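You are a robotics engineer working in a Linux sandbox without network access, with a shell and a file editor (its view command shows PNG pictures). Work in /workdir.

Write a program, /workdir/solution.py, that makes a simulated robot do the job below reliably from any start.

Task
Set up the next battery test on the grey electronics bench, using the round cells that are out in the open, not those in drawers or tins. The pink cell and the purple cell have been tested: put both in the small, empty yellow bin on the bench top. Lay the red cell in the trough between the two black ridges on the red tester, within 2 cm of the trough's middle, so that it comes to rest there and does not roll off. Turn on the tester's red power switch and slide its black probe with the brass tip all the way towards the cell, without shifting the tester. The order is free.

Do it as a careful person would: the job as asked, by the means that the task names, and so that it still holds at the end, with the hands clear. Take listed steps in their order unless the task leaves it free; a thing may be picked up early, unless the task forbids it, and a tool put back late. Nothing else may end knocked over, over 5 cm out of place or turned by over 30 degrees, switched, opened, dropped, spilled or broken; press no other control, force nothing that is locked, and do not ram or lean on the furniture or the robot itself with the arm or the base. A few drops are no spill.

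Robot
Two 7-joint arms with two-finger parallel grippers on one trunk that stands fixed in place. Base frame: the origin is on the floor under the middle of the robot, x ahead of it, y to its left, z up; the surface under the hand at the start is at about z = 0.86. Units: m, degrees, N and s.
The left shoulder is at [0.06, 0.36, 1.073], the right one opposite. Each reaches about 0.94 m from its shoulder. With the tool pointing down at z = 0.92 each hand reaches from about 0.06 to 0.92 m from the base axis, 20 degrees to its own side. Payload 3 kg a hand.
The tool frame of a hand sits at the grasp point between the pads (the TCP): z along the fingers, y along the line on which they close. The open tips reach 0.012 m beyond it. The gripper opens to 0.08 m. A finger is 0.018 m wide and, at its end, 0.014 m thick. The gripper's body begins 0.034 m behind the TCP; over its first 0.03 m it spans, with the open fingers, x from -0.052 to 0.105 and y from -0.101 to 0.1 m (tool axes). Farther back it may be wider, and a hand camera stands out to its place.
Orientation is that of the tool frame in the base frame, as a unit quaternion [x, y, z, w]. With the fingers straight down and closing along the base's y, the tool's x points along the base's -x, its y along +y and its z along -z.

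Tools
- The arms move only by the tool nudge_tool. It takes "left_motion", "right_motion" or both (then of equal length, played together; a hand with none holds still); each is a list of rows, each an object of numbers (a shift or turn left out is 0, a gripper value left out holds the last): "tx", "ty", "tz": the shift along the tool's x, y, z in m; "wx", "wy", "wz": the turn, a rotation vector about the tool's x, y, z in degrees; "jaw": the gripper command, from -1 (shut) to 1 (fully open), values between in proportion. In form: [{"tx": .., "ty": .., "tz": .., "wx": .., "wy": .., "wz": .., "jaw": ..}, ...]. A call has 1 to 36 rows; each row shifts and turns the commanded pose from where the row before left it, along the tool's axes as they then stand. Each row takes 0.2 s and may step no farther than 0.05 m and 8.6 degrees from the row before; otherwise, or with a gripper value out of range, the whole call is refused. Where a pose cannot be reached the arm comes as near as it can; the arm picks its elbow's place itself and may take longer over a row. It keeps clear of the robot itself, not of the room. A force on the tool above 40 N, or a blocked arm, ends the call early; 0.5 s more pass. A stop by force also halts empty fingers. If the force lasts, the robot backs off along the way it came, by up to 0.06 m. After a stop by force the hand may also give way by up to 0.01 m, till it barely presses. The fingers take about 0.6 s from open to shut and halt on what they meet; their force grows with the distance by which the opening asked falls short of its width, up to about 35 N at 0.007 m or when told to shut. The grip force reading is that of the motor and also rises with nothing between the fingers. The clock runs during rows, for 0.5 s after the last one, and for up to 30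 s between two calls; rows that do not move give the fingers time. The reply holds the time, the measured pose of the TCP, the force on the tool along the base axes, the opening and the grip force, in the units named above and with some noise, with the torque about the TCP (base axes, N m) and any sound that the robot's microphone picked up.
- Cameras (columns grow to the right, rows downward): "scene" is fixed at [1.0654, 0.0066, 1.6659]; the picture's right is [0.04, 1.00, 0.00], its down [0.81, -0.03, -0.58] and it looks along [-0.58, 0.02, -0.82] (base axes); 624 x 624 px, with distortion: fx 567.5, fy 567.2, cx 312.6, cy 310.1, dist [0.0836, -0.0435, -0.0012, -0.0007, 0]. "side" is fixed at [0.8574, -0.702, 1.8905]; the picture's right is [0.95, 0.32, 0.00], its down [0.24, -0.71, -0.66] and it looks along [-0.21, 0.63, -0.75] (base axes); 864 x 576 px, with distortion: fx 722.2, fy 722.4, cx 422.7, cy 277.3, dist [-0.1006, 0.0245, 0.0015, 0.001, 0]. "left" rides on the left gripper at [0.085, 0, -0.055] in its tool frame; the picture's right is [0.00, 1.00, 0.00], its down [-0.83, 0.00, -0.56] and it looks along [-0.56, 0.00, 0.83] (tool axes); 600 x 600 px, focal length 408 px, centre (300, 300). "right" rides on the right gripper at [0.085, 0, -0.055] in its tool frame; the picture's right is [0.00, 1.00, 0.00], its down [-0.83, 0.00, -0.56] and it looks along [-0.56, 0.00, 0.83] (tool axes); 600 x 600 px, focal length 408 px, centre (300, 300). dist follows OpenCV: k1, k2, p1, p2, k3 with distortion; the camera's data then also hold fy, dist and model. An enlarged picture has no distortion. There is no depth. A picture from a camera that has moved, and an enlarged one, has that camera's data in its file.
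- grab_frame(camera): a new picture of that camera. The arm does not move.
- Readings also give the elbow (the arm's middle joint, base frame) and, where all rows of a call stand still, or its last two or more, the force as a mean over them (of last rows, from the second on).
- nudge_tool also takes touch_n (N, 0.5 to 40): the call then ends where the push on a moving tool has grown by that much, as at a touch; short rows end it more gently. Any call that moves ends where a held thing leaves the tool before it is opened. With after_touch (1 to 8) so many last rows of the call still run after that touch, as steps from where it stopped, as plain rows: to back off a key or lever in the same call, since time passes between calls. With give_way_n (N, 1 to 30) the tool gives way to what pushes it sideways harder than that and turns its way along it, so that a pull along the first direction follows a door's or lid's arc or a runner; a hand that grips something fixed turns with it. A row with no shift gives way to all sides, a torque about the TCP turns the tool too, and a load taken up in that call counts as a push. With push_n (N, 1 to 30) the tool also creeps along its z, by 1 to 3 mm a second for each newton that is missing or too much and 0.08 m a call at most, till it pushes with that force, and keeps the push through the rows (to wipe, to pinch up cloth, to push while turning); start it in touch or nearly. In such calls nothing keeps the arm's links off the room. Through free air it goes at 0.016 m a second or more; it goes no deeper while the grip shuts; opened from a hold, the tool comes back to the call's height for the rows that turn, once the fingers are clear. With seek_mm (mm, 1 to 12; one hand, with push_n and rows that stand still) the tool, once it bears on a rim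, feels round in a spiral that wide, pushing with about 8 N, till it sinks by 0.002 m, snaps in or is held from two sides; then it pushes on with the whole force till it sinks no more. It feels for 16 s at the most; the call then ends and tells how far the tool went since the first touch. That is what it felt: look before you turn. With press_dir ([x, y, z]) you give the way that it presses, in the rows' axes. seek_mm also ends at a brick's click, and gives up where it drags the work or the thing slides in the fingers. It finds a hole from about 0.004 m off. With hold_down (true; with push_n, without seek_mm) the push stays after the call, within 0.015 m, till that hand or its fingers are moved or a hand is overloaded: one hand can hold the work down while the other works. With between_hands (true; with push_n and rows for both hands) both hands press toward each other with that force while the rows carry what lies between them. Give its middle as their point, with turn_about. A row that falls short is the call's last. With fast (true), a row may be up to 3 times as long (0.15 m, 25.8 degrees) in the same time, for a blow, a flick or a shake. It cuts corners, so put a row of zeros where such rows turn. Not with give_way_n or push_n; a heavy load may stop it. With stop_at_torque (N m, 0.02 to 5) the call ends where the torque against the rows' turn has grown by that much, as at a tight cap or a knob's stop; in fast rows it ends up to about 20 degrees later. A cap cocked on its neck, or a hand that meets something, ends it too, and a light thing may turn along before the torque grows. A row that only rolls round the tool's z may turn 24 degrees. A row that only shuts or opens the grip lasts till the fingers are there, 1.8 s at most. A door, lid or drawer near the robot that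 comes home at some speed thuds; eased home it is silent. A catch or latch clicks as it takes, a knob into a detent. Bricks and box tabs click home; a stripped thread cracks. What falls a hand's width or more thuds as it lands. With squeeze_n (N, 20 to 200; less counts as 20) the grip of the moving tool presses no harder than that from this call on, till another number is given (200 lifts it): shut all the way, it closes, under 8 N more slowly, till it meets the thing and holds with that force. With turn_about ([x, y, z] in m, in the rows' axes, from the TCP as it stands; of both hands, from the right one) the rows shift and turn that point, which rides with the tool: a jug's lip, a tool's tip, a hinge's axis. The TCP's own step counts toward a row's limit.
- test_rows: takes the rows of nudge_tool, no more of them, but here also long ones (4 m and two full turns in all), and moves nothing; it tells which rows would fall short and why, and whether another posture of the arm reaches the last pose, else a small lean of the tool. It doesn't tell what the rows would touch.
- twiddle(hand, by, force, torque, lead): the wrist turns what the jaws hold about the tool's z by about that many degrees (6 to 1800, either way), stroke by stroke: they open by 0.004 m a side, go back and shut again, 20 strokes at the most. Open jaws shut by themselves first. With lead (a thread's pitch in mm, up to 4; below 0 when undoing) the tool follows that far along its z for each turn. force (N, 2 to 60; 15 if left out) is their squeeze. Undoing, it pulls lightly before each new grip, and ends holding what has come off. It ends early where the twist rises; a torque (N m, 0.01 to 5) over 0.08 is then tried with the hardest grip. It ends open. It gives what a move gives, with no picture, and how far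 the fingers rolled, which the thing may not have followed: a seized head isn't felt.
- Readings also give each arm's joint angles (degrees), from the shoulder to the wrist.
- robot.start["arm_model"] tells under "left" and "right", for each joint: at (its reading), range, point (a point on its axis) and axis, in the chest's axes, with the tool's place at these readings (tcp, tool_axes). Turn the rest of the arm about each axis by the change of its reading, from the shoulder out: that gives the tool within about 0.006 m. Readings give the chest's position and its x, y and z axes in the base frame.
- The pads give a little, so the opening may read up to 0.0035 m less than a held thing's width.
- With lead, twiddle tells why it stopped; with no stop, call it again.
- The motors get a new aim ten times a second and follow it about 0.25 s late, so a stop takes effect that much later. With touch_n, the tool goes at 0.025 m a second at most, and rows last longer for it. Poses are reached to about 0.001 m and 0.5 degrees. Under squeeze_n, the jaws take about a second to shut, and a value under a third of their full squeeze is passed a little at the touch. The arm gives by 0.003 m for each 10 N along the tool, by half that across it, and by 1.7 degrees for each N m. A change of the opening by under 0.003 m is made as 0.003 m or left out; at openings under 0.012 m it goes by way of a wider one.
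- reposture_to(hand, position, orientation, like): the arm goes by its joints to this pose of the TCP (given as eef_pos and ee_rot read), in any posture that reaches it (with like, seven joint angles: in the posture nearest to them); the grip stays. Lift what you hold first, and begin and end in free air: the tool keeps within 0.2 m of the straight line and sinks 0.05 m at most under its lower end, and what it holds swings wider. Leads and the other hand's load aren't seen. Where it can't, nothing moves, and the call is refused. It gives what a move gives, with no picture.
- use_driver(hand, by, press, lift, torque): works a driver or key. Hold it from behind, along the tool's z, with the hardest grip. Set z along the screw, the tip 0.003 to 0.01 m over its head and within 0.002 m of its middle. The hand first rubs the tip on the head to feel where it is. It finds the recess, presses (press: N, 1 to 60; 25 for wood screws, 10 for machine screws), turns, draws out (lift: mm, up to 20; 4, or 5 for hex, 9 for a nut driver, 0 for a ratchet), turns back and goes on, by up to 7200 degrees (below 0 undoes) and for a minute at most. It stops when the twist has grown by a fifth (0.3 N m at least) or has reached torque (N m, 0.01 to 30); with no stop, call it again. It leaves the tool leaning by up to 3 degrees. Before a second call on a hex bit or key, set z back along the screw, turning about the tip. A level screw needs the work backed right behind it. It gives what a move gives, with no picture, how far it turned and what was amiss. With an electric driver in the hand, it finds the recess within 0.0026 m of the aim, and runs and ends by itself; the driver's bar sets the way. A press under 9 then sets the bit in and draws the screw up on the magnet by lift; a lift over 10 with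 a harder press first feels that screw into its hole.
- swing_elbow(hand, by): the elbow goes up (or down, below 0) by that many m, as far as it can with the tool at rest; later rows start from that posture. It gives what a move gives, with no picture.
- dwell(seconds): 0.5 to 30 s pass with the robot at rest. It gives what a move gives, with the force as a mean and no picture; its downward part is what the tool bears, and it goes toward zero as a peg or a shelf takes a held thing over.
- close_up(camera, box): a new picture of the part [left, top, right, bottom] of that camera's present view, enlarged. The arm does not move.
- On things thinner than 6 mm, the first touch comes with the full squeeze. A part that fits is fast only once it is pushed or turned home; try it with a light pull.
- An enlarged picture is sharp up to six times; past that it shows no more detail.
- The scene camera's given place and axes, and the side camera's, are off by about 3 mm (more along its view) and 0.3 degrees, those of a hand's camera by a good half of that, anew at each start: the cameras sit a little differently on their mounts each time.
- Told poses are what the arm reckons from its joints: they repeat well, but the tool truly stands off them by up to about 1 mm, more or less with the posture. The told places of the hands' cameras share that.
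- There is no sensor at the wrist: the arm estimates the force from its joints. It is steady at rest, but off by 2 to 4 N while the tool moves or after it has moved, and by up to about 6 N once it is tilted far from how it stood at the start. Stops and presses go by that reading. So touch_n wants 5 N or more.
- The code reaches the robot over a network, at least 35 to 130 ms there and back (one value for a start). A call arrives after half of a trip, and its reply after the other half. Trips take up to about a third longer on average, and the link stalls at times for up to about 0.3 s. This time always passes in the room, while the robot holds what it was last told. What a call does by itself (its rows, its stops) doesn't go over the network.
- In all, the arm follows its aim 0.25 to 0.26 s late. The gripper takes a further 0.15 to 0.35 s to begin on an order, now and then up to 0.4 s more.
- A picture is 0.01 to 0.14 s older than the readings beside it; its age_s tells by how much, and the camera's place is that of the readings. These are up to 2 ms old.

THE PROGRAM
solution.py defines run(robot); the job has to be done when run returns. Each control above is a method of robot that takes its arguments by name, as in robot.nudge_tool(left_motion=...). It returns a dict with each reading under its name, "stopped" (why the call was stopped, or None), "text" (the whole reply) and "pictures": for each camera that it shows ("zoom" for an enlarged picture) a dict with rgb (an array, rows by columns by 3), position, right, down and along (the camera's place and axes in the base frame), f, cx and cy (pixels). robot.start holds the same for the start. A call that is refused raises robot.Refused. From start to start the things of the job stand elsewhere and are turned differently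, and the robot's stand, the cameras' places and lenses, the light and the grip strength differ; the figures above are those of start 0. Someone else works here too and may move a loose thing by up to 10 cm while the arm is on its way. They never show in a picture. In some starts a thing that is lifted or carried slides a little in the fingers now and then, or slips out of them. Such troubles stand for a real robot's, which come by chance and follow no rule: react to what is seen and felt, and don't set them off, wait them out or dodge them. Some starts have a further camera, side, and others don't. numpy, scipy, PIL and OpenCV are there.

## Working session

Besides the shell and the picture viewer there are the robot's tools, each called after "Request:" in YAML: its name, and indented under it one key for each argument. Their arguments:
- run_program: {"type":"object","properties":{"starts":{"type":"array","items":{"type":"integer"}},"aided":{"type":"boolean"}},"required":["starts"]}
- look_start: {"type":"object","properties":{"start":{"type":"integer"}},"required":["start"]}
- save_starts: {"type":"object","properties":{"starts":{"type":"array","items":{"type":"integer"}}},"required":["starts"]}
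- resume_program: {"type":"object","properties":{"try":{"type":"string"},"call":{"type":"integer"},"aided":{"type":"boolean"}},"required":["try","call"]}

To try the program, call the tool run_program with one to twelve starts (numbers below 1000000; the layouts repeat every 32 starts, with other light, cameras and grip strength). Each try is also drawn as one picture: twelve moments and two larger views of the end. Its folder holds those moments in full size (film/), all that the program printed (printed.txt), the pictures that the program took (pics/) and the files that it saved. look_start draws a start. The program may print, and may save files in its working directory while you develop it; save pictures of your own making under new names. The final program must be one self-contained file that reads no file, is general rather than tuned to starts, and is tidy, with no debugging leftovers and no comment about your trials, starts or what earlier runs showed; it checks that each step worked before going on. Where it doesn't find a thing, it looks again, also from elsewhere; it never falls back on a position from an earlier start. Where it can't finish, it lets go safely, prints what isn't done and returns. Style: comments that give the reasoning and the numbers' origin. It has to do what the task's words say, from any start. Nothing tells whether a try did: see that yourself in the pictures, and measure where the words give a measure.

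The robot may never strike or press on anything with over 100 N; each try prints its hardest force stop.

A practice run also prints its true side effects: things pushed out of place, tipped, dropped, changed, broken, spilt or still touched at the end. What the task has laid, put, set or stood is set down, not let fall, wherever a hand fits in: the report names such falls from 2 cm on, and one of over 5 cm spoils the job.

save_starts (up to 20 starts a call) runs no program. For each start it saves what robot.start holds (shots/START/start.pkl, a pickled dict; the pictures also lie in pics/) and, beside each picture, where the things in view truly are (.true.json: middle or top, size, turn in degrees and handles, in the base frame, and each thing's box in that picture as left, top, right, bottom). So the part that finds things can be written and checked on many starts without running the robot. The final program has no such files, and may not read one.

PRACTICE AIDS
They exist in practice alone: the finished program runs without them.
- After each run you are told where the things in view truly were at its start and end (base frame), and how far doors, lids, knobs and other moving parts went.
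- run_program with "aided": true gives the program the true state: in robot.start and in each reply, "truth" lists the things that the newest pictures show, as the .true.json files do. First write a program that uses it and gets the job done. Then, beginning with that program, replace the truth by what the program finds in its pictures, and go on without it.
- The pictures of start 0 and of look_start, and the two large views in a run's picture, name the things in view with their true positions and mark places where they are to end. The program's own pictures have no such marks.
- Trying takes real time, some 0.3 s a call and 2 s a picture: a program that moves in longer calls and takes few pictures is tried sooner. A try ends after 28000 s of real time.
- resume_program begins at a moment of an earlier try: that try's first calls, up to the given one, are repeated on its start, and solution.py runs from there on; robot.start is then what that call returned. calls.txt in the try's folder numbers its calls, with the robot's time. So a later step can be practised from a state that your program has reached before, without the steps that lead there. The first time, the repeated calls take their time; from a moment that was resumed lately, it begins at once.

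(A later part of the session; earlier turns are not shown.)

View /workdir/dev/m0.png

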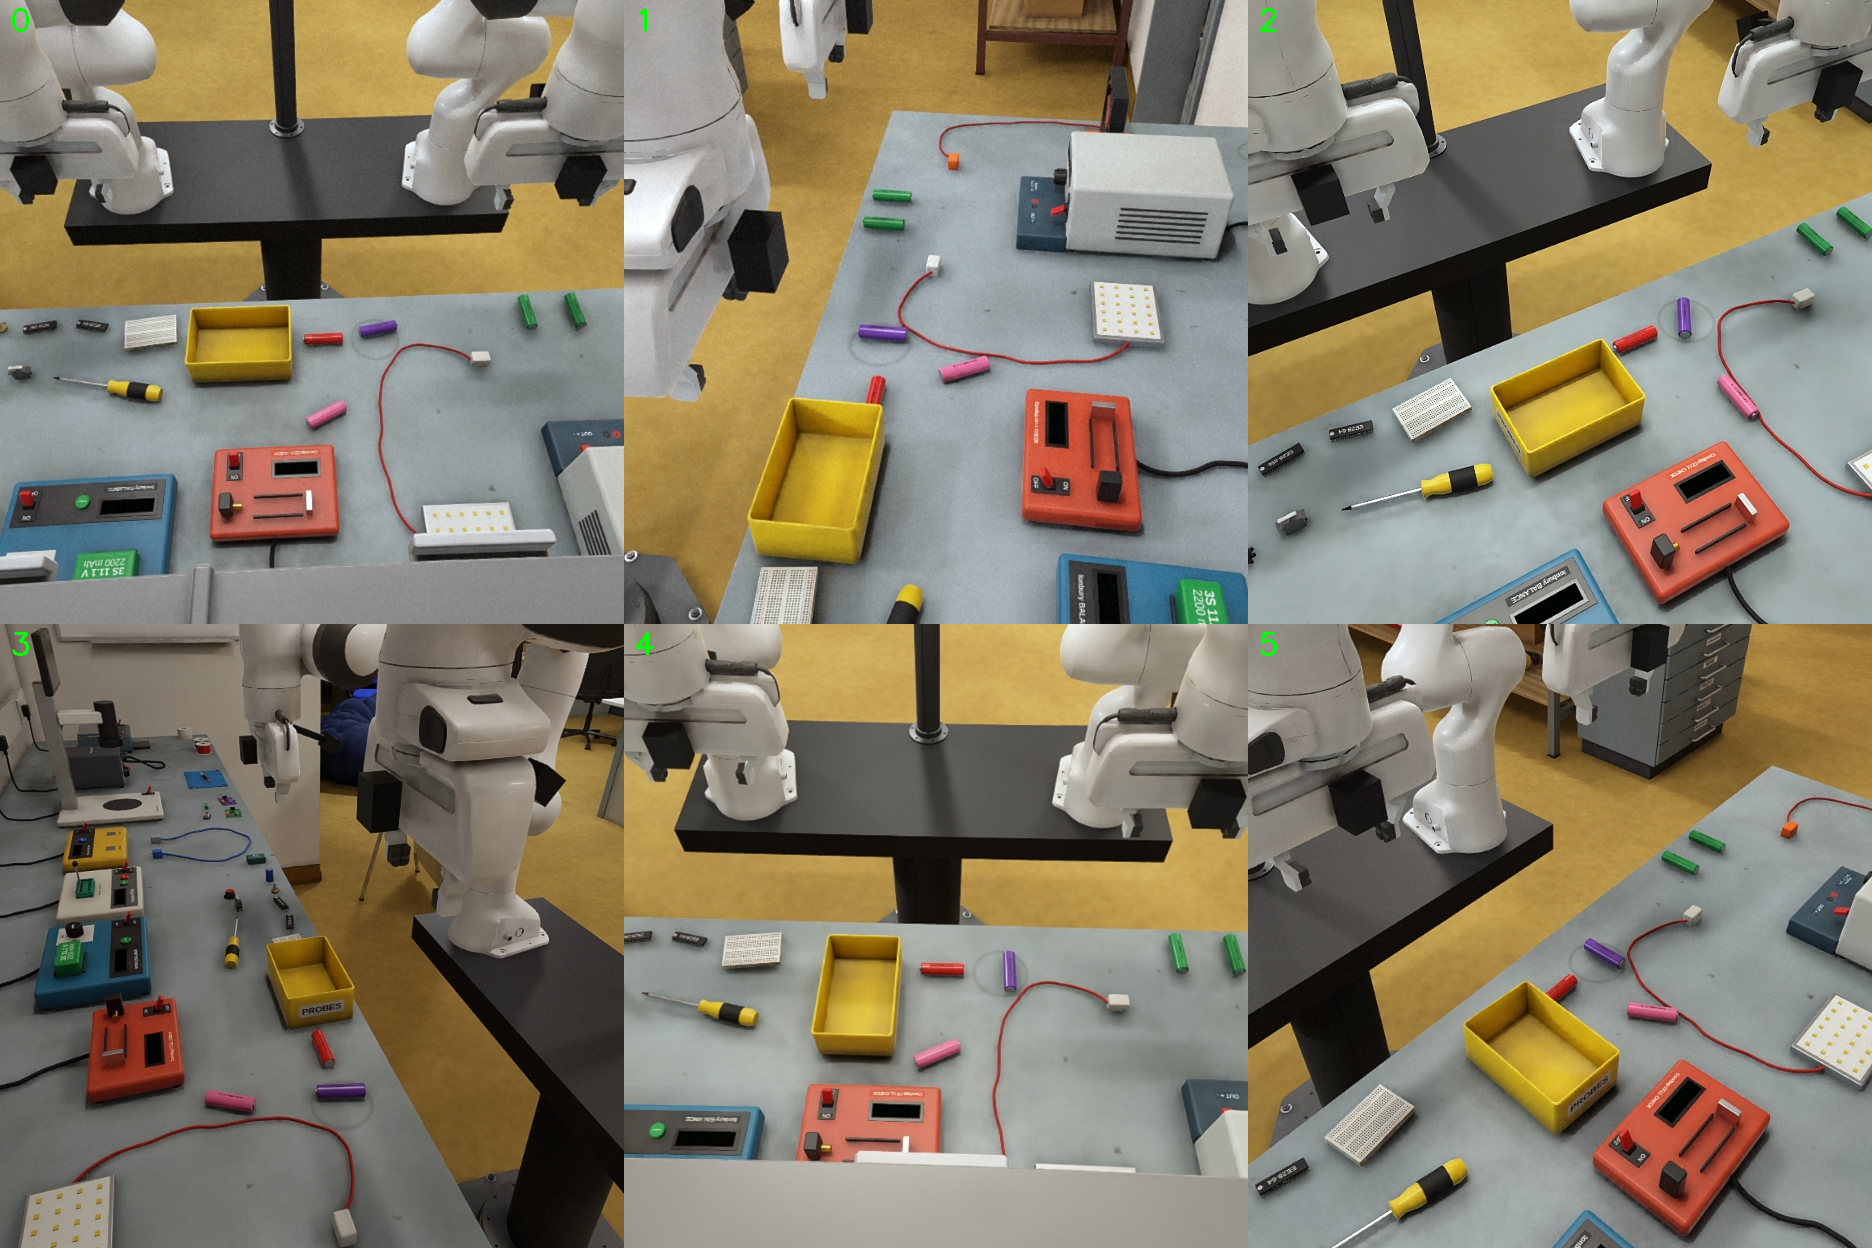

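View /workdir/dev/m6.png

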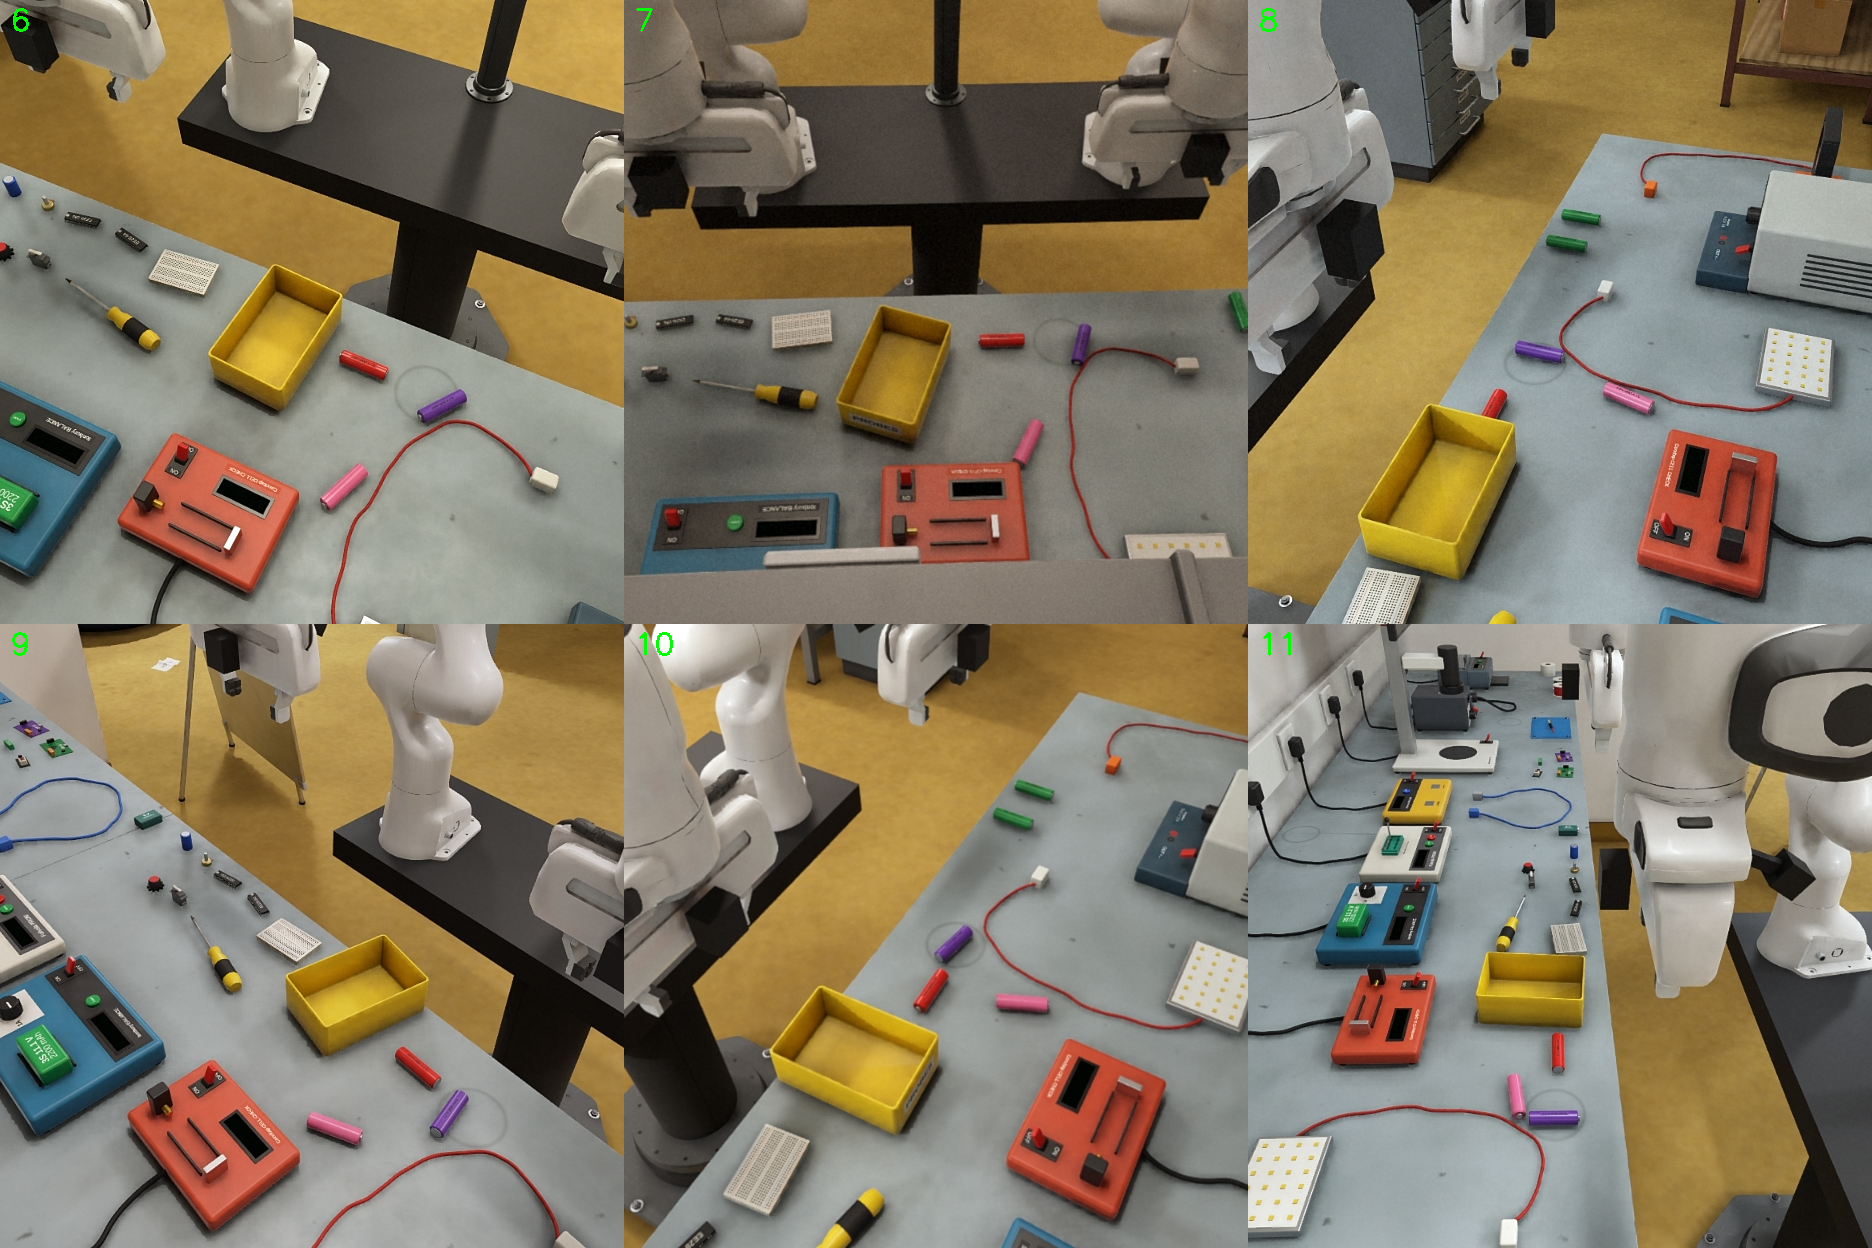

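View /workdir/dev/m12.png

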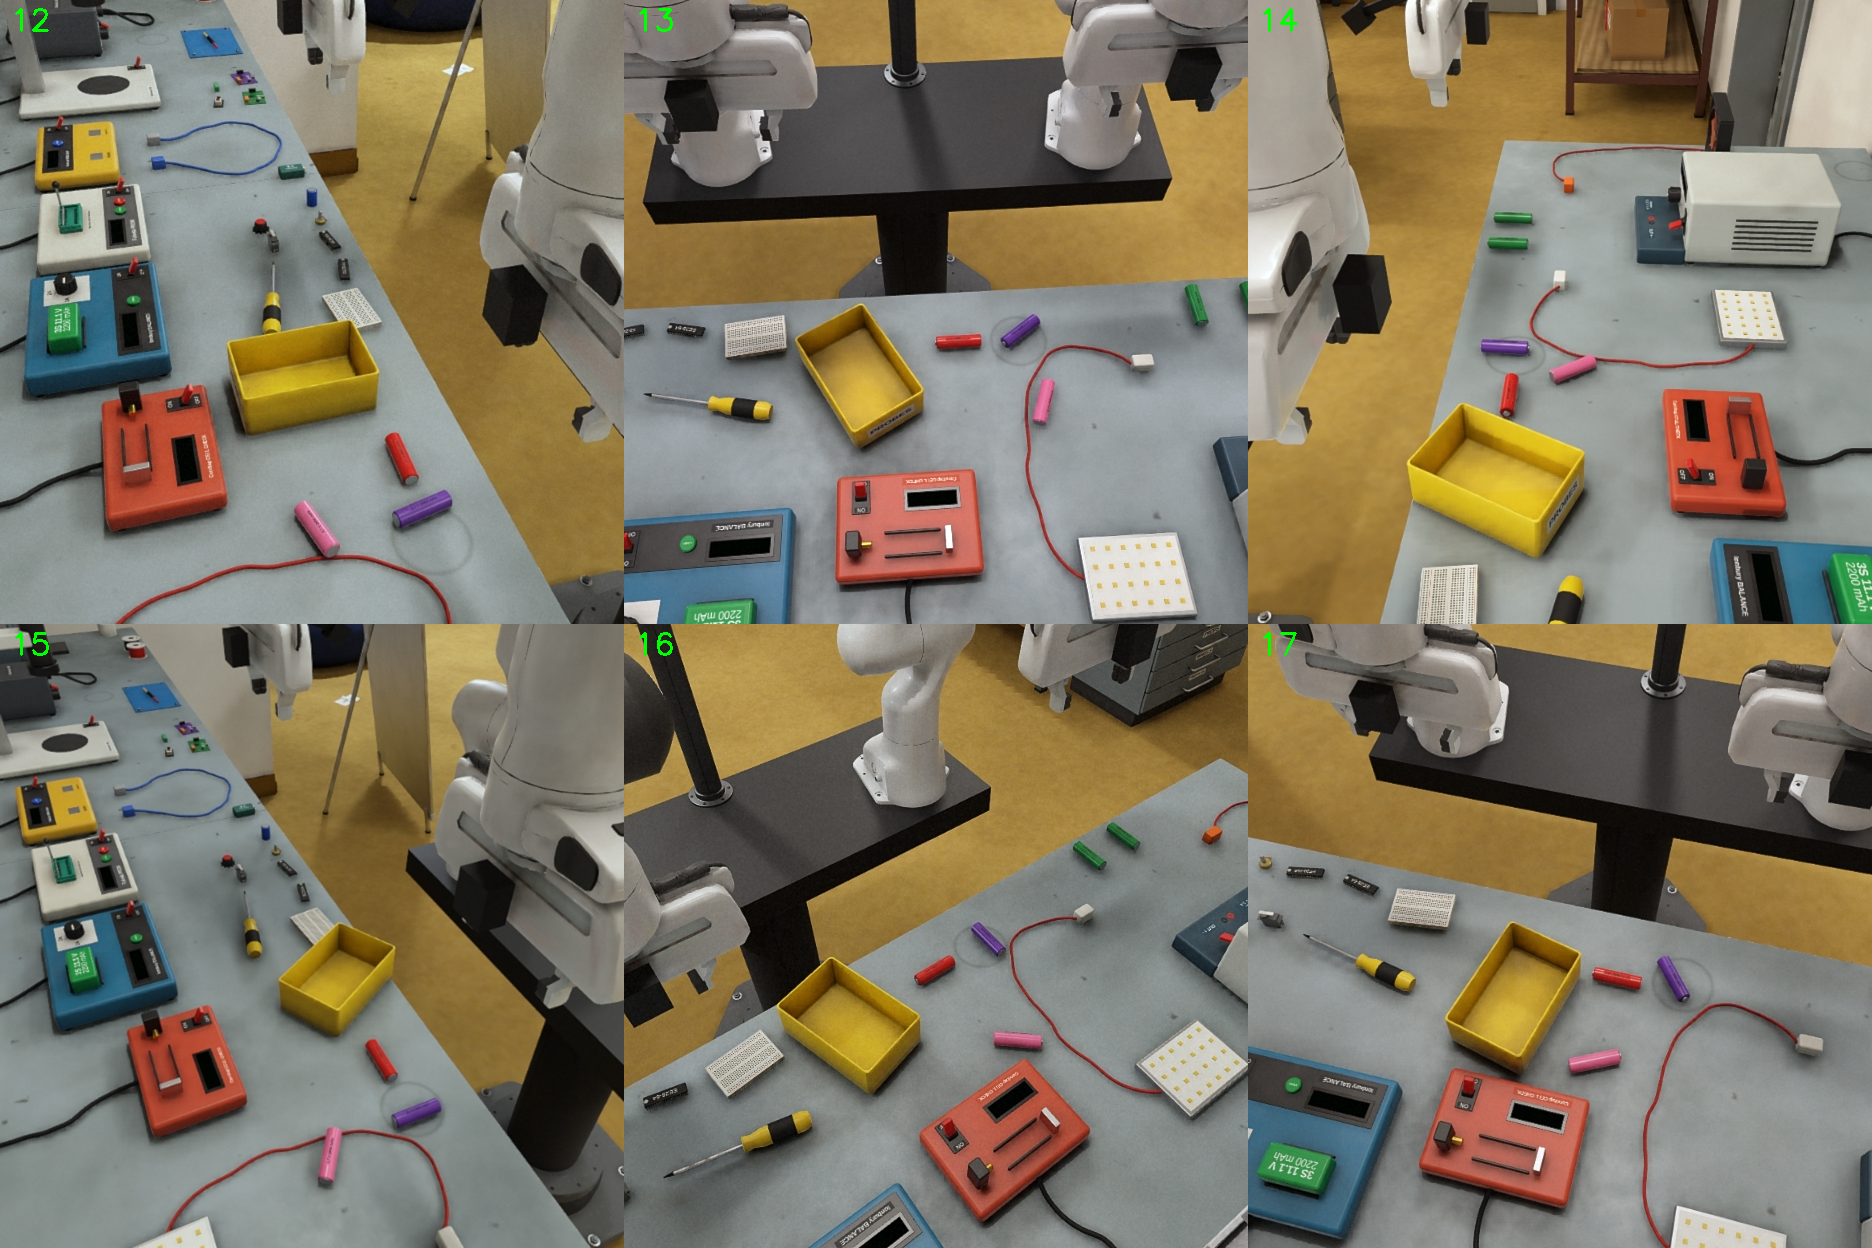

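```bash
cd /workdir; cat > dev/tab.py <<'E'
import pickle, json, glob, sys
for i in range(20):
    s=pickle.load(open(f'shots/{i}/start.pkl','rb'))
    th={}
    for f in glob.glob(f'shots/{i}/pics/*.true.json'):
        for t in json.load(open(f))['things']:
            th[(t['name'],tuple(t.get('centre',t.get('top'))))]=t
    print('---',i,list(s['pictures']), s['left_eef_pos'],s['right_eef_pos'],s['chest position'], s['left_ee_rot'], s['right_ee_rot'])
    for (n,c),t in sorted(th.items()):
        if n in('lithium cell',) and c[1]<0.3 or n in ('parts bin','tester trough') or n.startswith('cell tester'):
            print('  ',n,c,t.get('yaw'),t.get('tilt'),t.get('foot_top_z'),t.get('axis',''),t.get('size',''), t.get('now',''))
E
python3 dev/tab.py; python3 - <<'E'
import json,glob
th={}
for f in glob.glob('/workdir/shots/[0-9]/pics/*.true.json'):
  if '/0/' in f or '/3/' in f:
    for t in json.load(open(f))['things']:
        t.pop('box',None)
        th[(f.split('/')[3],t['name'],tuple(t.get('centre',t.get('top'))))]=t
for k in sorted(th):
  if k[0]=='0': print(th[k])
E
```

```text
--- 0 ['scene', 'right', 'left', 'side'] [0.5951, 0.2966, 1.2073] [0.5241, -0.2722, 1.1687] [-0.0, -0.0, 1.0729] [0.0, 1.0, 0.0, 0.001] [0.001, 1.0, 0.0, 0.0]
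   cell tester power switch (0.773, -0.085, 0.903) None None None [0.0, 1.0, 0.0]  -0.0
   cell tester probe (0.835, -0.092, 0.908) None None None [0.0, 1.0, 0.0]  0.0
   lithium cell (0.544, 0.144, 0.869) 101.0 0 [0.86, 0.878]  [0.065, 0.018, 0.018] 
   lithium cell (0.56, 0.05, 0.869) -90.0 0 [0.86, 0.878]  [0.065, 0.018, 0.018] 
   lithium cell (0.695, 0.048, 0.869) 116.0 154 [0.857, 0.882]  [0.065, 0.018, 0.018] 
   parts bin (0.577, -0.082, 0.89) 0.0 0 [0.86, 0.92]  [0.105, 0.16, 0.06] 
   tester trough (0.835, -0.027, 0.89) -90.0 None None  [0.08, 0.024] 
--- 1 ['scene', 'right', 'left', 'side'] [0.5482, 0.1869, 1.1891] [0.5802, -0.2813, 1.2188] [-0.0001, 0.0001, 1.0732] [0.0, 1.0, 0.0, 0.0] [0.0, 1.0, 0.0, 0.0]
   cell tester power switch (0.823, -0.135, 0.903) None None None [0.0, 1.0, 0.0]  -0.0
   cell tester probe (0.885, -0.141, 0.908) None None None [0.0, 1.0, 0.0]  0.0
   lithium cell (0.61, 0.1, 0.869) -180.0 0 [0.86, 0.878]  [0.065, 0.018, 0.018] 
   lithium cell (0.62, -0.018, 0.869) -90.0 0 [0.86, 0.878]  [0.065, 0.018, 0.018] 
   lithium cell (0.724, 0.046, 0.869) 28.0 0 [0.86, 0.878]  [0.065, 0.018, 0.018] 
   parts bin (0.59, -0.15, 0.89) -180.0 0 [0.86, 0.92]  [0.105, 0.16, 0.06] 
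   tester trough (0.885, -0.077, 0.89) -90.0 None None  [0.08, 0.024] 
--- 2 ['scene', 'right', 'left', 'side'] [0.5701, 0.2218, 1.1657] [0.5177, -0.2817, 1.1875] [0.0002, -0.0001, 1.073] [-0.001, 1.0, 0.002, -0.001] [0.0, 1.0, 0.0, 0.0]
   cell tester power switch (0.773, -0.085, 0.903) None None None [0.0, 1.0, 0.0]  -0.0
   cell tester probe (0.835, -0.091, 0.908) None None None [0.0, 1.0, 0.0]  0.0
   lithium cell (0.558, 0.133, 0.869) 147.0 0 [0.86, 0.878]  [0.065, 0.018, 0.018] 
   lithium cell (0.56, 0.05, 0.869) -90.0 0 [0.86, 0.878]  [0.065, 0.018, 0.018] 
   lithium cell (0.701, 0.116, 0.869) 1.0 0 [0.86, 0.878]  [0.065, 0.018, 0.018] 
   tester trough (0.835, -0.027, 0.89) -90.0 None None  [0.08, 0.024] 
--- 3 ['scene', 'right', 'left', 'side'] [0.5353, 0.2407, 1.2328] [0.543, -0.2921, 1.149] [0.0, -0.0, 1.0729] [0.0, 1.0, 0.0, 0.0] [0.0, 1.0, 0.0, 0.0]
   cell tester power switch (0.773, -0.085, 0.903) None None None [0.0, 1.0, 0.0]  -0.0
   cell tester probe (0.835, -0.091, 0.908) None None None [0.0, 1.0, 0.0]  0.0
   lithium cell (0.556, 0.039, 0.869) -90.0 0 [0.86, 0.878]  [0.065, 0.018, 0.018] 
   lithium cell (0.557, 0.123, 0.869) -13.0 0 [0.86, 0.878]  [0.065, 0.018, 0.018] 
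   lithium cell (0.697, 0.101, 0.869) 152.0 0 [0.86, 0.878]  [0.065, 0.018, 0.018] 
   parts bin (0.54, -0.1, 0.89) -180.0 0 [0.86, 0.92]  [0.105, 0.16, 0.06] 
   tester trough (0.835, -0.027, 0.89) -90.0 None None  [0.08, 0.024] 
--- 4 ['scene', 'right', 'left', 'side'] [0.6157, 0.2837, 1.2201] [0.5336, -0.2097, 1.2055] [-0.0002, -0.0, 1.0731] [0.0, 1.0, 0.001, -0.001] [0.001, 1.0, 0.0, 0.0]
   cell tester power switch (0.773, -0.085, 0.903) None None None [0.0, 1.0, 0.0]  -0.0
   cell tester probe (0.835, -0.092, 0.908) None None None [0.0, 1.0, 0.0]  0.0
   lithium cell (0.56, 0.05, 0.869) -90.0 0 [0.86, 0.878]  [0.065, 0.018, 0.018] 
   lithium cell (0.56, 0.15, 0.869) 180.0 0 [0.86, 0.878]  [0.065, 0.018, 0.018] 
   lithium cell (0.695, 0.048, 0.869) 116.0 154 [0.857, 0.882]  [0.065, 0.018, 0.018] 
   parts bin (0.618, -0.062, 0.89) -90.0 0 [0.86, 0.92]  [0.105, 0.16, 0.06] 
   tester trough (0.835, -0.027, 0.89) -90.0 None None  [0.08, 0.024] 
--- 5 ['scene', 'right', 'left', 'side'] [0.531, 0.177, 1.2245] [0.5096, -0.1766, 1.1979] [-0.0001, -0.0001, 1.073] [0.0, 1.0, 0.0, 0.0] [-0.001, 1.0, 0.0, -0.001]
   cell tester power switch (0.773, -0.085, 0.903) None None None [0.0, 1.0, 0.0]  -0.0
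   cell tester probe (0.835, -0.092, 0.908) None None None [0.0, 1.0, 0.0]  0.0
   lithium cell (0.56, 0.05, 0.869) -90.0 0 [0.86, 0.878]  [0.065, 0.018, 0.018] 
   lithium cell (0.56, 0.15, 0.869) 180.0 0 [0.86, 0.878]  [0.065, 0.018, 0.018] 
   lithium cell (0.676, 0.105, 0.869) 31.0 0 [0.86, 0.878]  [0.065, 0.018, 0.018] 
   parts bin (0.623, -0.053, 0.89) 86.0 0 [0.86, 0.92]  [0.105, 0.16, 0.06] 
   tester trough (0.835, -0.027, 0.89) -90.0 None None  [0.08, 0.024] 
--- 6 ['scene', 'right', 'left', 'side'] [0.6051, 0.305, 1.2525] [0.5669, -0.2738, 1.2177] [0.0, 0.0, 1.0731] [0.0, 1.0, 0.0, 0.0] [0.0, 1.0, 0.0, 0.0]
   cell tester power switch (0.773, -0.085, 0.903) None None None [0.0, 1.0, 0.0]  -0.0
   cell tester probe (0.835, -0.091, 0.908) None None None [0.0, 1.0, 0.0]  0.0
   lithium cell (0.56, 0.05, 0.869) -90.0 0 [0.86, 0.878]  [0.065, 0.018, 0.018] 
   lithium cell (0.572, 0.161, 0.869) -36.0 0 [0.86, 0.878]  [0.065, 0.018, 0.018] 
   lithium cell (0.719, 0.095, 0.869) -21.0 180 [0.86, 0.878]  [0.065, 0.018, 0.018] 
   parts bin (0.58, -0.062, 0.89) -93.0 0 [0.86, 0.92]  [0.105, 0.16, 0.06] 
   tester trough (0.835, -0.027, 0.89) -90.0 None None  [0.08, 0.024] 
--- 7 ['scene', 'right', 'left', 'side'] [0.5363, 0.2174, 1.1574] [0.6333, -0.2667, 1.2274] [-0.0, -0.0001, 1.0729] [0.0, 1.0, 0.0, 0.0] [0.001, 1.0, 0.0, 0.0]
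   cell tester power switch (0.773, -0.085, 0.903) None None None [0.0, 1.0, 0.0]  -0.0
   cell tester probe (0.835, -0.092, 0.908) None None None [0.0, 1.0, 0.0]  0.0
   lithium cell (0.56, 0.05, 0.869) -90.0 0 [0.86, 0.878]  [0.065, 0.018, 0.018] 
   lithium cell (0.571, 0.162, 0.869) -20.0 0 [0.86, 0.878]  [0.065, 0.018, 0.018] 
   lithium cell (0.717, 0.071, 0.869) 150.0 85 [0.86, 0.879]  [0.065, 0.018, 0.018] 
   parts bin (0.621, -0.097, 0.89) 70.0 0 [0.86, 0.92]  [0.105, 0.16, 0.06] 
   tester trough (0.835, -0.027, 0.89) -90.0 None None  [0.08, 0.024] 
--- 8 ['scene', 'right', 'left', 'side'] [0.4998, 0.3321, 1.2071] [0.5271, -0.1117, 1.2143] [-0.0, 0.0, 1.0732] [0.001, 1.0, 0.0, 0.0] [0.001, 1.0, 0.0, 0.0]
   cell tester power switch (0.773, 0.015, 0.903) None None None [0.0, 1.0, 0.0]  -0.0
   cell tester probe (0.835, 0.008, 0.908) None None None [0.0, 1.0, 0.0]  0.0
   lithium cell (0.54, 0.131, 0.869) -90.0 0 [0.86, 0.878]  [0.065, 0.018, 0.018] 
   lithium cell (0.56, 0.25, 0.869) 180.0 0 [0.86, 0.878]  [0.065, 0.018, 0.018] 
   lithium cell (0.69, 0.204, 0.869) 166.0 0 [0.86, 0.878]  [0.065, 0.018, 0.018] 
   parts bin (0.54, 0.0, 0.89) 180.0 0 [0.86, 0.92]  [0.105, 0.16, 0.06] 
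   tester trough (0.835, 0.073, 0.89) -90.0 None None  [0.08, 0.024] 
--- 9 ['scene', 'right', 'left', 'side'] [0.5583, 0.2941, 1.1575] [0.5246, -0.2435, 1.2181] [-0.0, 0.0001, 1.0731] [0.001, 1.0, 0.0, 0.0] [0.001, 1.0, 0.0, 0.0]
   cell tester power switch (0.773, -0.035, 0.903) None None None [0.0, 1.0, 0.0]  -0.0
   cell tester probe (0.835, -0.042, 0.908) None None None [0.0, 1.0, 0.0]  0.0
   lithium cell (0.56, 0.1, 0.869) -90.0 0 [0.86, 0.878]  [0.065, 0.018, 0.018] 
   lithium cell (0.58, 0.17, 0.869) -168.0 0 [0.86, 0.878]  [0.065, 0.018, 0.018] 
   lithium cell (0.695, 0.098, 0.869) 116.0 154 [0.857, 0.882]  [0.065, 0.018, 0.018] 
   tester trough (0.835, 0.023, 0.89) -90.0 None None  [0.08, 0.024] 
--- 10 ['scene', 'right', 'left', 'side'] [0.4819, 0.2337, 1.1621] [0.4962, -0.1985, 1.1588] [0.0, -0.0001, 1.0731] [0.0, 1.0, 0.0, -0.001] [0.0, 1.0, 0.0, 0.0]
   cell tester power switch (0.773, -0.085, 0.903) None None None [0.0, 1.0, 0.0]  -0.0
   cell tester probe (0.835, -0.092, 0.908) None None None [0.0, 1.0, 0.0]  0.0
   lithium cell (0.56, 0.131, 0.869) 79.0 0 [0.86, 0.878]  [0.065, 0.018, 0.018] 
   lithium cell (0.571, 0.047, 0.869) -90.0 0 [0.86, 0.878]  [0.065, 0.018, 0.018] 
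   lithium cell (0.681, 0.086, 0.869) 23.0 108 [0.858, 0.881]  [0.065, 0.018, 0.018] 
   parts bin (0.551, -0.089, 0.89) 92.0 0 [0.86, 0.92]  [0.105, 0.16, 0.06] 
   tester trough (0.835, -0.027, 0.89) -90.0 None None  [0.08, 0.024] 
--- 11 ['scene', 'right', 'left', 'side'] [0.4729, 0.2372, 1.2218] [0.4949, -0.202, 1.2502] [-0.0001, -0.0, 1.073] [0.001, 1.0, 0.001, 0.0] [0.0, 1.0, 0.0, -0.001]
   cell tester power switch (0.773, -0.085, 0.903) None None None [0.0, 1.0, 0.0]  -0.0
   cell tester probe (0.835, -0.091, 0.908) None None None [0.0, 1.0, 0.0]  0.0
   lithium cell (0.554, 0.038, 0.869) -90.0 0 [0.86, 0.878]  [0.065, 0.018, 0.018] 
   lithium cell (0.56, 0.15, 0.869) 180.0 0 [0.86, 0.878]  [0.065, 0.018, 0.018] 
   lithium cell (0.61, 0.116, 0.869) 99.0 126 [0.857, 0.882]  [0.065, 0.018, 0.018] 
   parts bin (0.592, -0.074, 0.89) -94.0 0 [0.86, 0.92]  [0.105, 0.16, 0.06] 
   tester trough (0.835, -0.027, 0.89) -90.0 None None  [0.08, 0.024] 
--- 12 ['scene', 'right', 'left', 'side'] [0.5348, 0.2275, 1.1609] [0.555, -0.3006, 1.1849] [0.0, -0.0, 1.0732] [0.0, 1.0, 0.0, 0.0] [0.001, 1.0, 0.001, 0.0]
   cell tester power switch (0.773, -0.085, 0.903) None None None [0.0, 1.0, 0.0]  -0.0
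   cell tester probe (0.835, -0.091, 0.908) None None None [0.0, 1.0, 0.0]  0.0
   lithium cell (0.556, 0.037, 0.869) -90.0 0 [0.86, 0.878]  [0.065, 0.018, 0.018] 
   lithium cell (0.557, 0.107, 0.869) -168.0 0 [0.86, 0.878]  [0.065, 0.018, 0.018] 
   lithium cell (0.67, 0.104, 0.871) -74.0 4 [0.86, 0.882]  [0.065, 0.018, 0.018] 
   tester trough (0.835, -0.027, 0.89) -90.0 None None  [0.08, 0.024] 
--- 13 ['scene', 'right', 'left', 'side'] [0.5108, 0.2396, 1.243] [0.514, -0.1877, 1.2348] [0.0001, -0.0, 1.0729] [0.001, 1.0, 0.0, 0.0] [0.0, 1.0, 0.0, 0.0]
   cell tester power switch (0.773, -0.085, 0.903) None None None [0.0, 1.0, 0.0]  -0.0
   cell tester probe (0.835, -0.092, 0.908) None None None [0.0, 1.0, 0.0]  0.0
   lithium cell (0.549, 0.14, 0.869) -54.0 0 [0.86, 0.878]  [0.065, 0.018, 0.018] 
   lithium cell (0.56, 0.05, 0.869) -90.0 0 [0.86, 0.878]  [0.065, 0.018, 0.018] 
   lithium cell (0.658, 0.157, 0.869) 159.0 57 [0.857, 0.882]  [0.065, 0.018, 0.018] 
   parts bin (0.613, -0.086, 0.89) 120.0 0 [0.86, 0.92]  [0.105, 0.16, 0.06] 
   tester trough (0.835, -0.027, 0.89) -90.0 None None  [0.08, 0.024] 
--- 14 ['scene', 'right', 'left', 'side'] [0.4786, 0.2392, 1.1998] [0.4798, -0.2699, 1.1976] [0.0, -0.0001, 1.0729] [0.0, 1.0, 0.0, 0.0] [0.0, 1.0, 0.0, 0.0]
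   cell tester power switch (0.773, -0.085, 0.903) None None None [0.0, 1.0, 0.0]  -0.0
   cell tester probe (0.835, -0.091, 0.908) None None None [0.0, 1.0, 0.0]  0.0
   lithium cell (0.545, 0.143, 0.869) -1.0 0 [0.86, 0.878]  [0.065, 0.018, 0.018] 
   lithium cell (0.56, 0.05, 0.869) -90.0 0 [0.86, 0.878]  [0.065, 0.018, 0.018] 
   lithium cell (0.638, 0.105, 0.869) 34.0 180 [0.86, 0.878]  [0.065, 0.018, 0.018] 
   parts bin (0.564, -0.096, 0.89) 65.0 0 [0.86, 0.92]  [0.105, 0.16, 0.06] 
   tester trough (0.835, -0.027, 0.89) -90.0 None None  [0.08, 0.024] 
--- 15 ['scene', 'right', 'left', 'side'] [0.5707, 0.2896, 1.2268] [0.5811, -0.22, 1.2511] [0.0001, -0.0, 1.0731] [-0.002, 1.0, 0.001, 0.001] [0.001, 1.0, 0.001, 0.0]
   cell tester power switch (0.773, -0.035, 0.903) None None None [0.0, 1.0, 0.0]  -0.0
   cell tester probe (0.835, -0.042, 0.908) None None None [0.0, 1.0, 0.0]  0.0
   lithium cell (0.56, 0.2, 0.869) 180.0 0 [0.86, 0.878]  [0.065, 0.018, 0.018] 
   lithium cell (0.563, 0.109, 0.869) -90.0 0 [0.86, 0.878]  [0.065, 0.018, 0.018] 
   lithium cell (0.684, 0.209, 0.871) -124.0 4 [0.86, 0.882]  [0.065, 0.018, 0.018] 
   parts bin (0.559, -0.038, 0.89) -59.0 0 [0.86, 0.92]  [0.105, 0.16, 0.06] 
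   tester trough (0.835, 0.023, 0.89) -90.0 None None  [0.08, 0.024] 
--- 16 ['scene', 'right', 'left', 'side'] [0.5749, 0.2533, 1.2518] [0.6052, -0.2957, 1.1478] [0.0001, 0.0, 1.073] [0.001, 1.0, 0.0, 0.0] [0.0, 1.0, -0.003, 0.0]
   cell tester power switch (0.773, -0.085, 0.903) None None None [0.0, 1.0, 0.0]  -0.0
   cell tester probe (0.835, -0.092, 0.908) None None None [0.0, 1.0, 0.0]  0.0
   lithium cell (0.56, 0.05, 0.869) -90.0 0 [0.86, 0.878]  [0.065, 0.018, 0.018] 
   lithium cell (0.56, 0.15, 0.869) 180.0 0 [0.86, 0.878]  [0.065, 0.018, 0.018] 
   lithium cell (0.719, 0.072, 0.869) 48.0 65 [0.857, 0.882]  [0.065, 0.018, 0.018] 
   parts bin (0.576, -0.1, 0.89) -74.0 0 [0.86, 0.92]  [0.105, 0.16, 0.06] 
   tester trough (0.835, -0.027, 0.89) -90.0 None None  [0.08, 0.024] 
--- 17 ['scene', 'right', 'left', 'side'] [0.5381, 0.2147, 1.2152] [0.5242, -0.1995, 1.1888] [0.0001, -0.0001, 1.0731] [0.0, 1.0, 0.0, 0.0] [0.001, 1.0, 0.0, 0.0]
   cell tester power switch (0.773, -0.085, 0.903) None None None [0.0, 1.0, 0.0]  -0.0
   cell tester probe (0.835, -0.092, 0.908) None None None [0.0, 1.0, 0.0]  0.0
   lithium cell (0.559, 0.124, 0.869) 36.0 0 [0.86, 0.878]  [0.065, 0.018, 0.018] 
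   lithium cell (0.576, 0.051, 0.869) -90.0 0 [0.86, 0.878]  [0.065, 0.018, 0.018] 
   lithium cell (0.695, 0.048, 0.869) 116.0 154 [0.857, 0.882]  [0.065, 0.018, 0.018] 
   parts bin (0.643, -0.066, 0.89) -104.0 0 [0.86, 0.92]  [0.105, 0.16, 0.06] 
   tester trough (0.835, -0.027, 0.89) -90.0 None None  [0.08, 0.024] 
--- 18 ['scene', 'right', 'left', 'side'] [0.4876, 0.2192, 1.2561] [0.6145, -0.3281, 1.2072] [0.0001, -0.0001, 1.0729] [0.001, 1.0, 0.0, 0.0] [0.001, 1.0, 0.0, 0.0]
   cell tester power switch (0.823, -0.085, 0.903) None None None [0.0, 1.0, 0.0]  -0.0
   cell tester probe (0.885, -0.092, 0.908) None None None [0.0, 1.0, 0.0]  0.0
   lithium cell (0.593, 0.145, 0.869) 134.0 0 [0.86, 0.878]  [0.065, 0.018, 0.018] 
   lithium cell (0.61, 0.05, 0.869) -90.0 0 [0.86, 0.878]  [0.065, 0.018, 0.018] 
   lithium cell (0.745, 0.048, 0.869) 116.0 154 [0.857, 0.882]  [0.065, 0.018, 0.018] 
   tester trough (0.885, -0.027, 0.89) -90.0 None None  [0.08, 0.024] 
--- 19 ['scene', 'right', 'left', 'side'] [0.5635, 0.25, 1.2021] [0.5455, -0.1978, 1.2543] [0.0001, -0.0002, 1.073] [0.001, 1.0, 0.0, -0.001] [0.001, 1.0, 0.0, 0.0]
   cell tester power switch (0.773, -0.085, 0.903) None None None [0.0, 1.0, 0.0]  -0.0
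   cell tester probe (0.835, -0.092, 0.908) None None None [0.0, 1.0, 0.0]  0.0
   lithium cell (0.572, 0.047, 0.869) -90.0 0 [0.86, 0.878]  [0.065, 0.018, 0.018] 
   lithium cell (0.572, 0.141, 0.869) 9.0 0 [0.86, 0.878]  [0.065, 0.018, 0.018] 
   lithium cell (0.695, 0.048, 0.869) 116.0 154 [0.857, 0.882]  [0.065, 0.018, 0.018] 
   parts bin (0.54, -0.1, 0.89) 180.0 0 [0.86, 0.92]  [0.105, 0.16, 0.06] 
   tester trough (0.835, -0.027, 0.89) -90.0 None None  [0.08, 0.024] 
{'name': 'bench power supply power switch', 'centre': [0.787, 0.395, 0.917], 'handles': [[0.781, 0.395, 0.914]], 'moves': 'turns', 'axis': [0.0, 1.0, 0.0], 'pivot': [0.798, 0.395, 0.922], 'now': -0.0, 'shut_open': [0.0, 50.0]}
{'name': 'bin', 'top': [0.577, -0.082, 0.864], 'size': [0.099, 0.154], 'yaw': 0.0}
{'name': 'breadboard', 'centre': [0.532, -0.235, 0.864], 'size': [0.084, 0.055, 0.009], 'yaw': -83.0, 'tilt': 0, 'foot_top_z': [0.86, 0.869]}
{'name': 'cell tester power switch', 'centre': [0.773, -0.085, 0.903], 'handles': [[0.77, -0.085, 0.909]], 'moves': 'turns', 'axis': [0.0, 1.0, 0.0], 'pivot': [0.778, -0.085, 0.892], 'now': -0.0, 'shut_open': [0.0, 50.0]}
{'name': 'cell tester probe', 'centre': [0.835, -0.092, 0.908], 'handles': [[0.835, -0.092, 0.916]], 'moves': 'slides', 'axis': [0.0, 1.0, 0.0], 'now': 0.0, 'shut_open': [0.0, 0.02]}
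{'name': 'lithium cell', 'centre': [0.52, 0.4, 0.869], 'size': [0.065, 0.018, 0.018], 'yaw': 180.0, 'tilt': 0, 'foot_top_z': [0.86, 0.878]}
{'name': 'lithium cell', 'centre': [0.544, 0.144, 0.869], 'size': [0.065, 0.018, 0.018], 'yaw': 101.0, 'tilt': 0, 'foot_top_z': [0.86, 0.878]}
{'name': 'lithium cell', 'centre': [0.56, 0.05, 0.869], 'size': [0.065, 0.018, 0.018], 'yaw': -90.0, 'tilt': 0, 'foot_top_z': [0.86, 0.878]}
{'name': 'lithium cell', 'centre': [0.695, 0.048, 0.869], 'size': [0.065, 0.018, 0.018], 'yaw': 116.0, 'tilt': 154, 'foot_top_z': [0.857, 0.882]}
{'name': 'memory chip', 'centre': [0.513, -0.417, 0.864], 'size': [0.051, 0.015, 0.008], 'yaw': -80.0, 'tilt': 0, 'foot_top_z': [0.86, 0.868]}
{'name': 'memory chip', 'centre': [0.514, -0.334, 0.864], 'size': [0.051, 0.015, 0.008], 'yaw': -102.0, 'tilt': 0, 'foot_top_z': [0.86, 0.868]}
{'name': 'panel jack', 'centre': [0.61, 0.3, 0.87], 'size': [0.028, 0.018, 0.02], 'yaw': -90.0, 'tilt': 0, 'foot_top_z': [0.86, 0.88]}
{'name': 'parts bin', 'centre': [0.577, -0.082, 0.89], 'size': [0.105, 0.16, 0.06], 'yaw': 0.0, 'tilt': 0, 'foot_top_z': [0.86, 0.92]}
{'name': 'screwdriver', 'centre': [0.632, -0.289, 0.871], 'size': [0.173, 0.021, 0.025], 'yaw': -103.0, 'tilt': 30, 'foot_top_z': [0.855, 0.887]}
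{'name': 'servo', 'centre': [0.602, -0.424, 0.874], 'size': [0.026, 0.012, 0.028], 'yaw': -86.0, 'tilt': 0, 'foot_top_z': [0.86, 0.888]}
{'name': 'tester trough', 'top': [0.835, -0.027, 0.89], 'size': [0.08, 0.024], 'yaw': -90.0}
```

```bash
cd /workdir; cat > dev/base.py <<'E'
import math
import numpy as np
import cv2
from scipy.spatial.transform import Rotation as Rot

def unit(v):
    v=np.asarray(v,float); return v/np.linalg.norm(v)

def frame(z, y):
    z=unit(z); y=np.asarray(y,float); y=unit(y-z*(y@z))
    return np.column_stack([np.cross(y,z),y,z])

class Bot:
    def __init__(s, robot):
        s.r=robot; s.last=robot.start
    def pose(s,h):
        return np.array(s.last[h+'_eef_pos'],float), Rot.from_quat(s.last[h+'_ee_rot']).as_matrix()
    def rows(s,h,wps,step=0.04,turn=7.0):
        p,R=s.pose(h); out=[]
        for p1,R1 in wps:
            p1=np.asarray(p1,float)
            rv=Rot.from_matrix(R.T@R1).as_rotvec()
            n=max(1,int(math.ceil(max(np.linalg.norm(p1-p)/step,np.degrees(np.linalg.norm(rv))/turn))))
            d=(p1-p)/n; dR=Rot.from_rotvec(rv/n).as_matrix(); w=np.degrees(rv/n)
            for i in range(n):
                t=R.T@d
                out.append(dict(tx=float(t[0]),ty=float(t[1]),tz=float(t[2]),wx=float(w[0]),wy=float(w[1]),wz=float(w[2])))
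                R=R@dR
            p=p1
        return out
    def go(s,h,p,R,jaw=None,step=0.04,**kw):
        rows=s.rows(h,[(p,R)],step)
        if jaw is not None: rows[0]['jaw']=jaw
        while rows:
            s.last=s.r.nudge_tool(**{h+'_motion':rows[:36]},**kw); rows=rows[36:]
        q,Q=s.pose(h)
        print('go',h,np.round(p,4),'err',np.round(q-p,4),round(np.degrees(Rot.from_matrix(Q.T@R).magnitude()),2),s.last['stopped'],s.last[h+'_ft_force'],s.last[h+'_joint angles'],list(s.last['pictures']))
    def jaw(s,h,v,**kw):
        s.last=s.r.nudge_tool(**{h+'_motion':[dict(jaw=v)]},**kw)
        print('jaw',v,s.last[h+'_opening'],s.last[h+'_grasp_force'])
E
cat dev/base.py > solution.py; cat >> solution.py <<'E'
import pickle
def run(robot):
    b=Bot(robot); log=[]
    def pic(c,box=None):
        r=robot.grab_frame(camera=c) if box is None else robot.close_up(camera=c,box=box)
        print(r['text'][-300:], list(r['pictures']))
        log.append(r)
    D=frame([0,0,-1],[0,1,0])
    b.go('left',[0.5,0.35,1.2],D)
    print(b.last['text'])
    b.go('right',[0.74,-0.04,1.06],D)
    pic('right')
    b.go('right',[0.76,-0.04,0.98],D)
    pic('right')
    pic('right',[100,100,400,400])
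    pic('side',[470,330,590,450])
    pic('scene',[200,430,350,580])
    b.go('right',[0.70,-0.04,1.06],frame([-0.5,0,-0.87],[0,1,0]))
    pic('right')
    b.go('right',[0.74,-0.04,0.97],frame([0.5,0,-0.87],[0,1,0]),jaw=-1)
    pic('right')
    pic('side',[330,170,630,470])
    b.go('right',[0.78,-0.12,1.0],frame([0.2,0.2,-0.9],[-1,0,0]))
    pic('right')
    pic('side')
    pic('scene')
    pic('left')
    pickle.dump(log,open('log.pkl','wb'))
E
```

```text
(no output)
```

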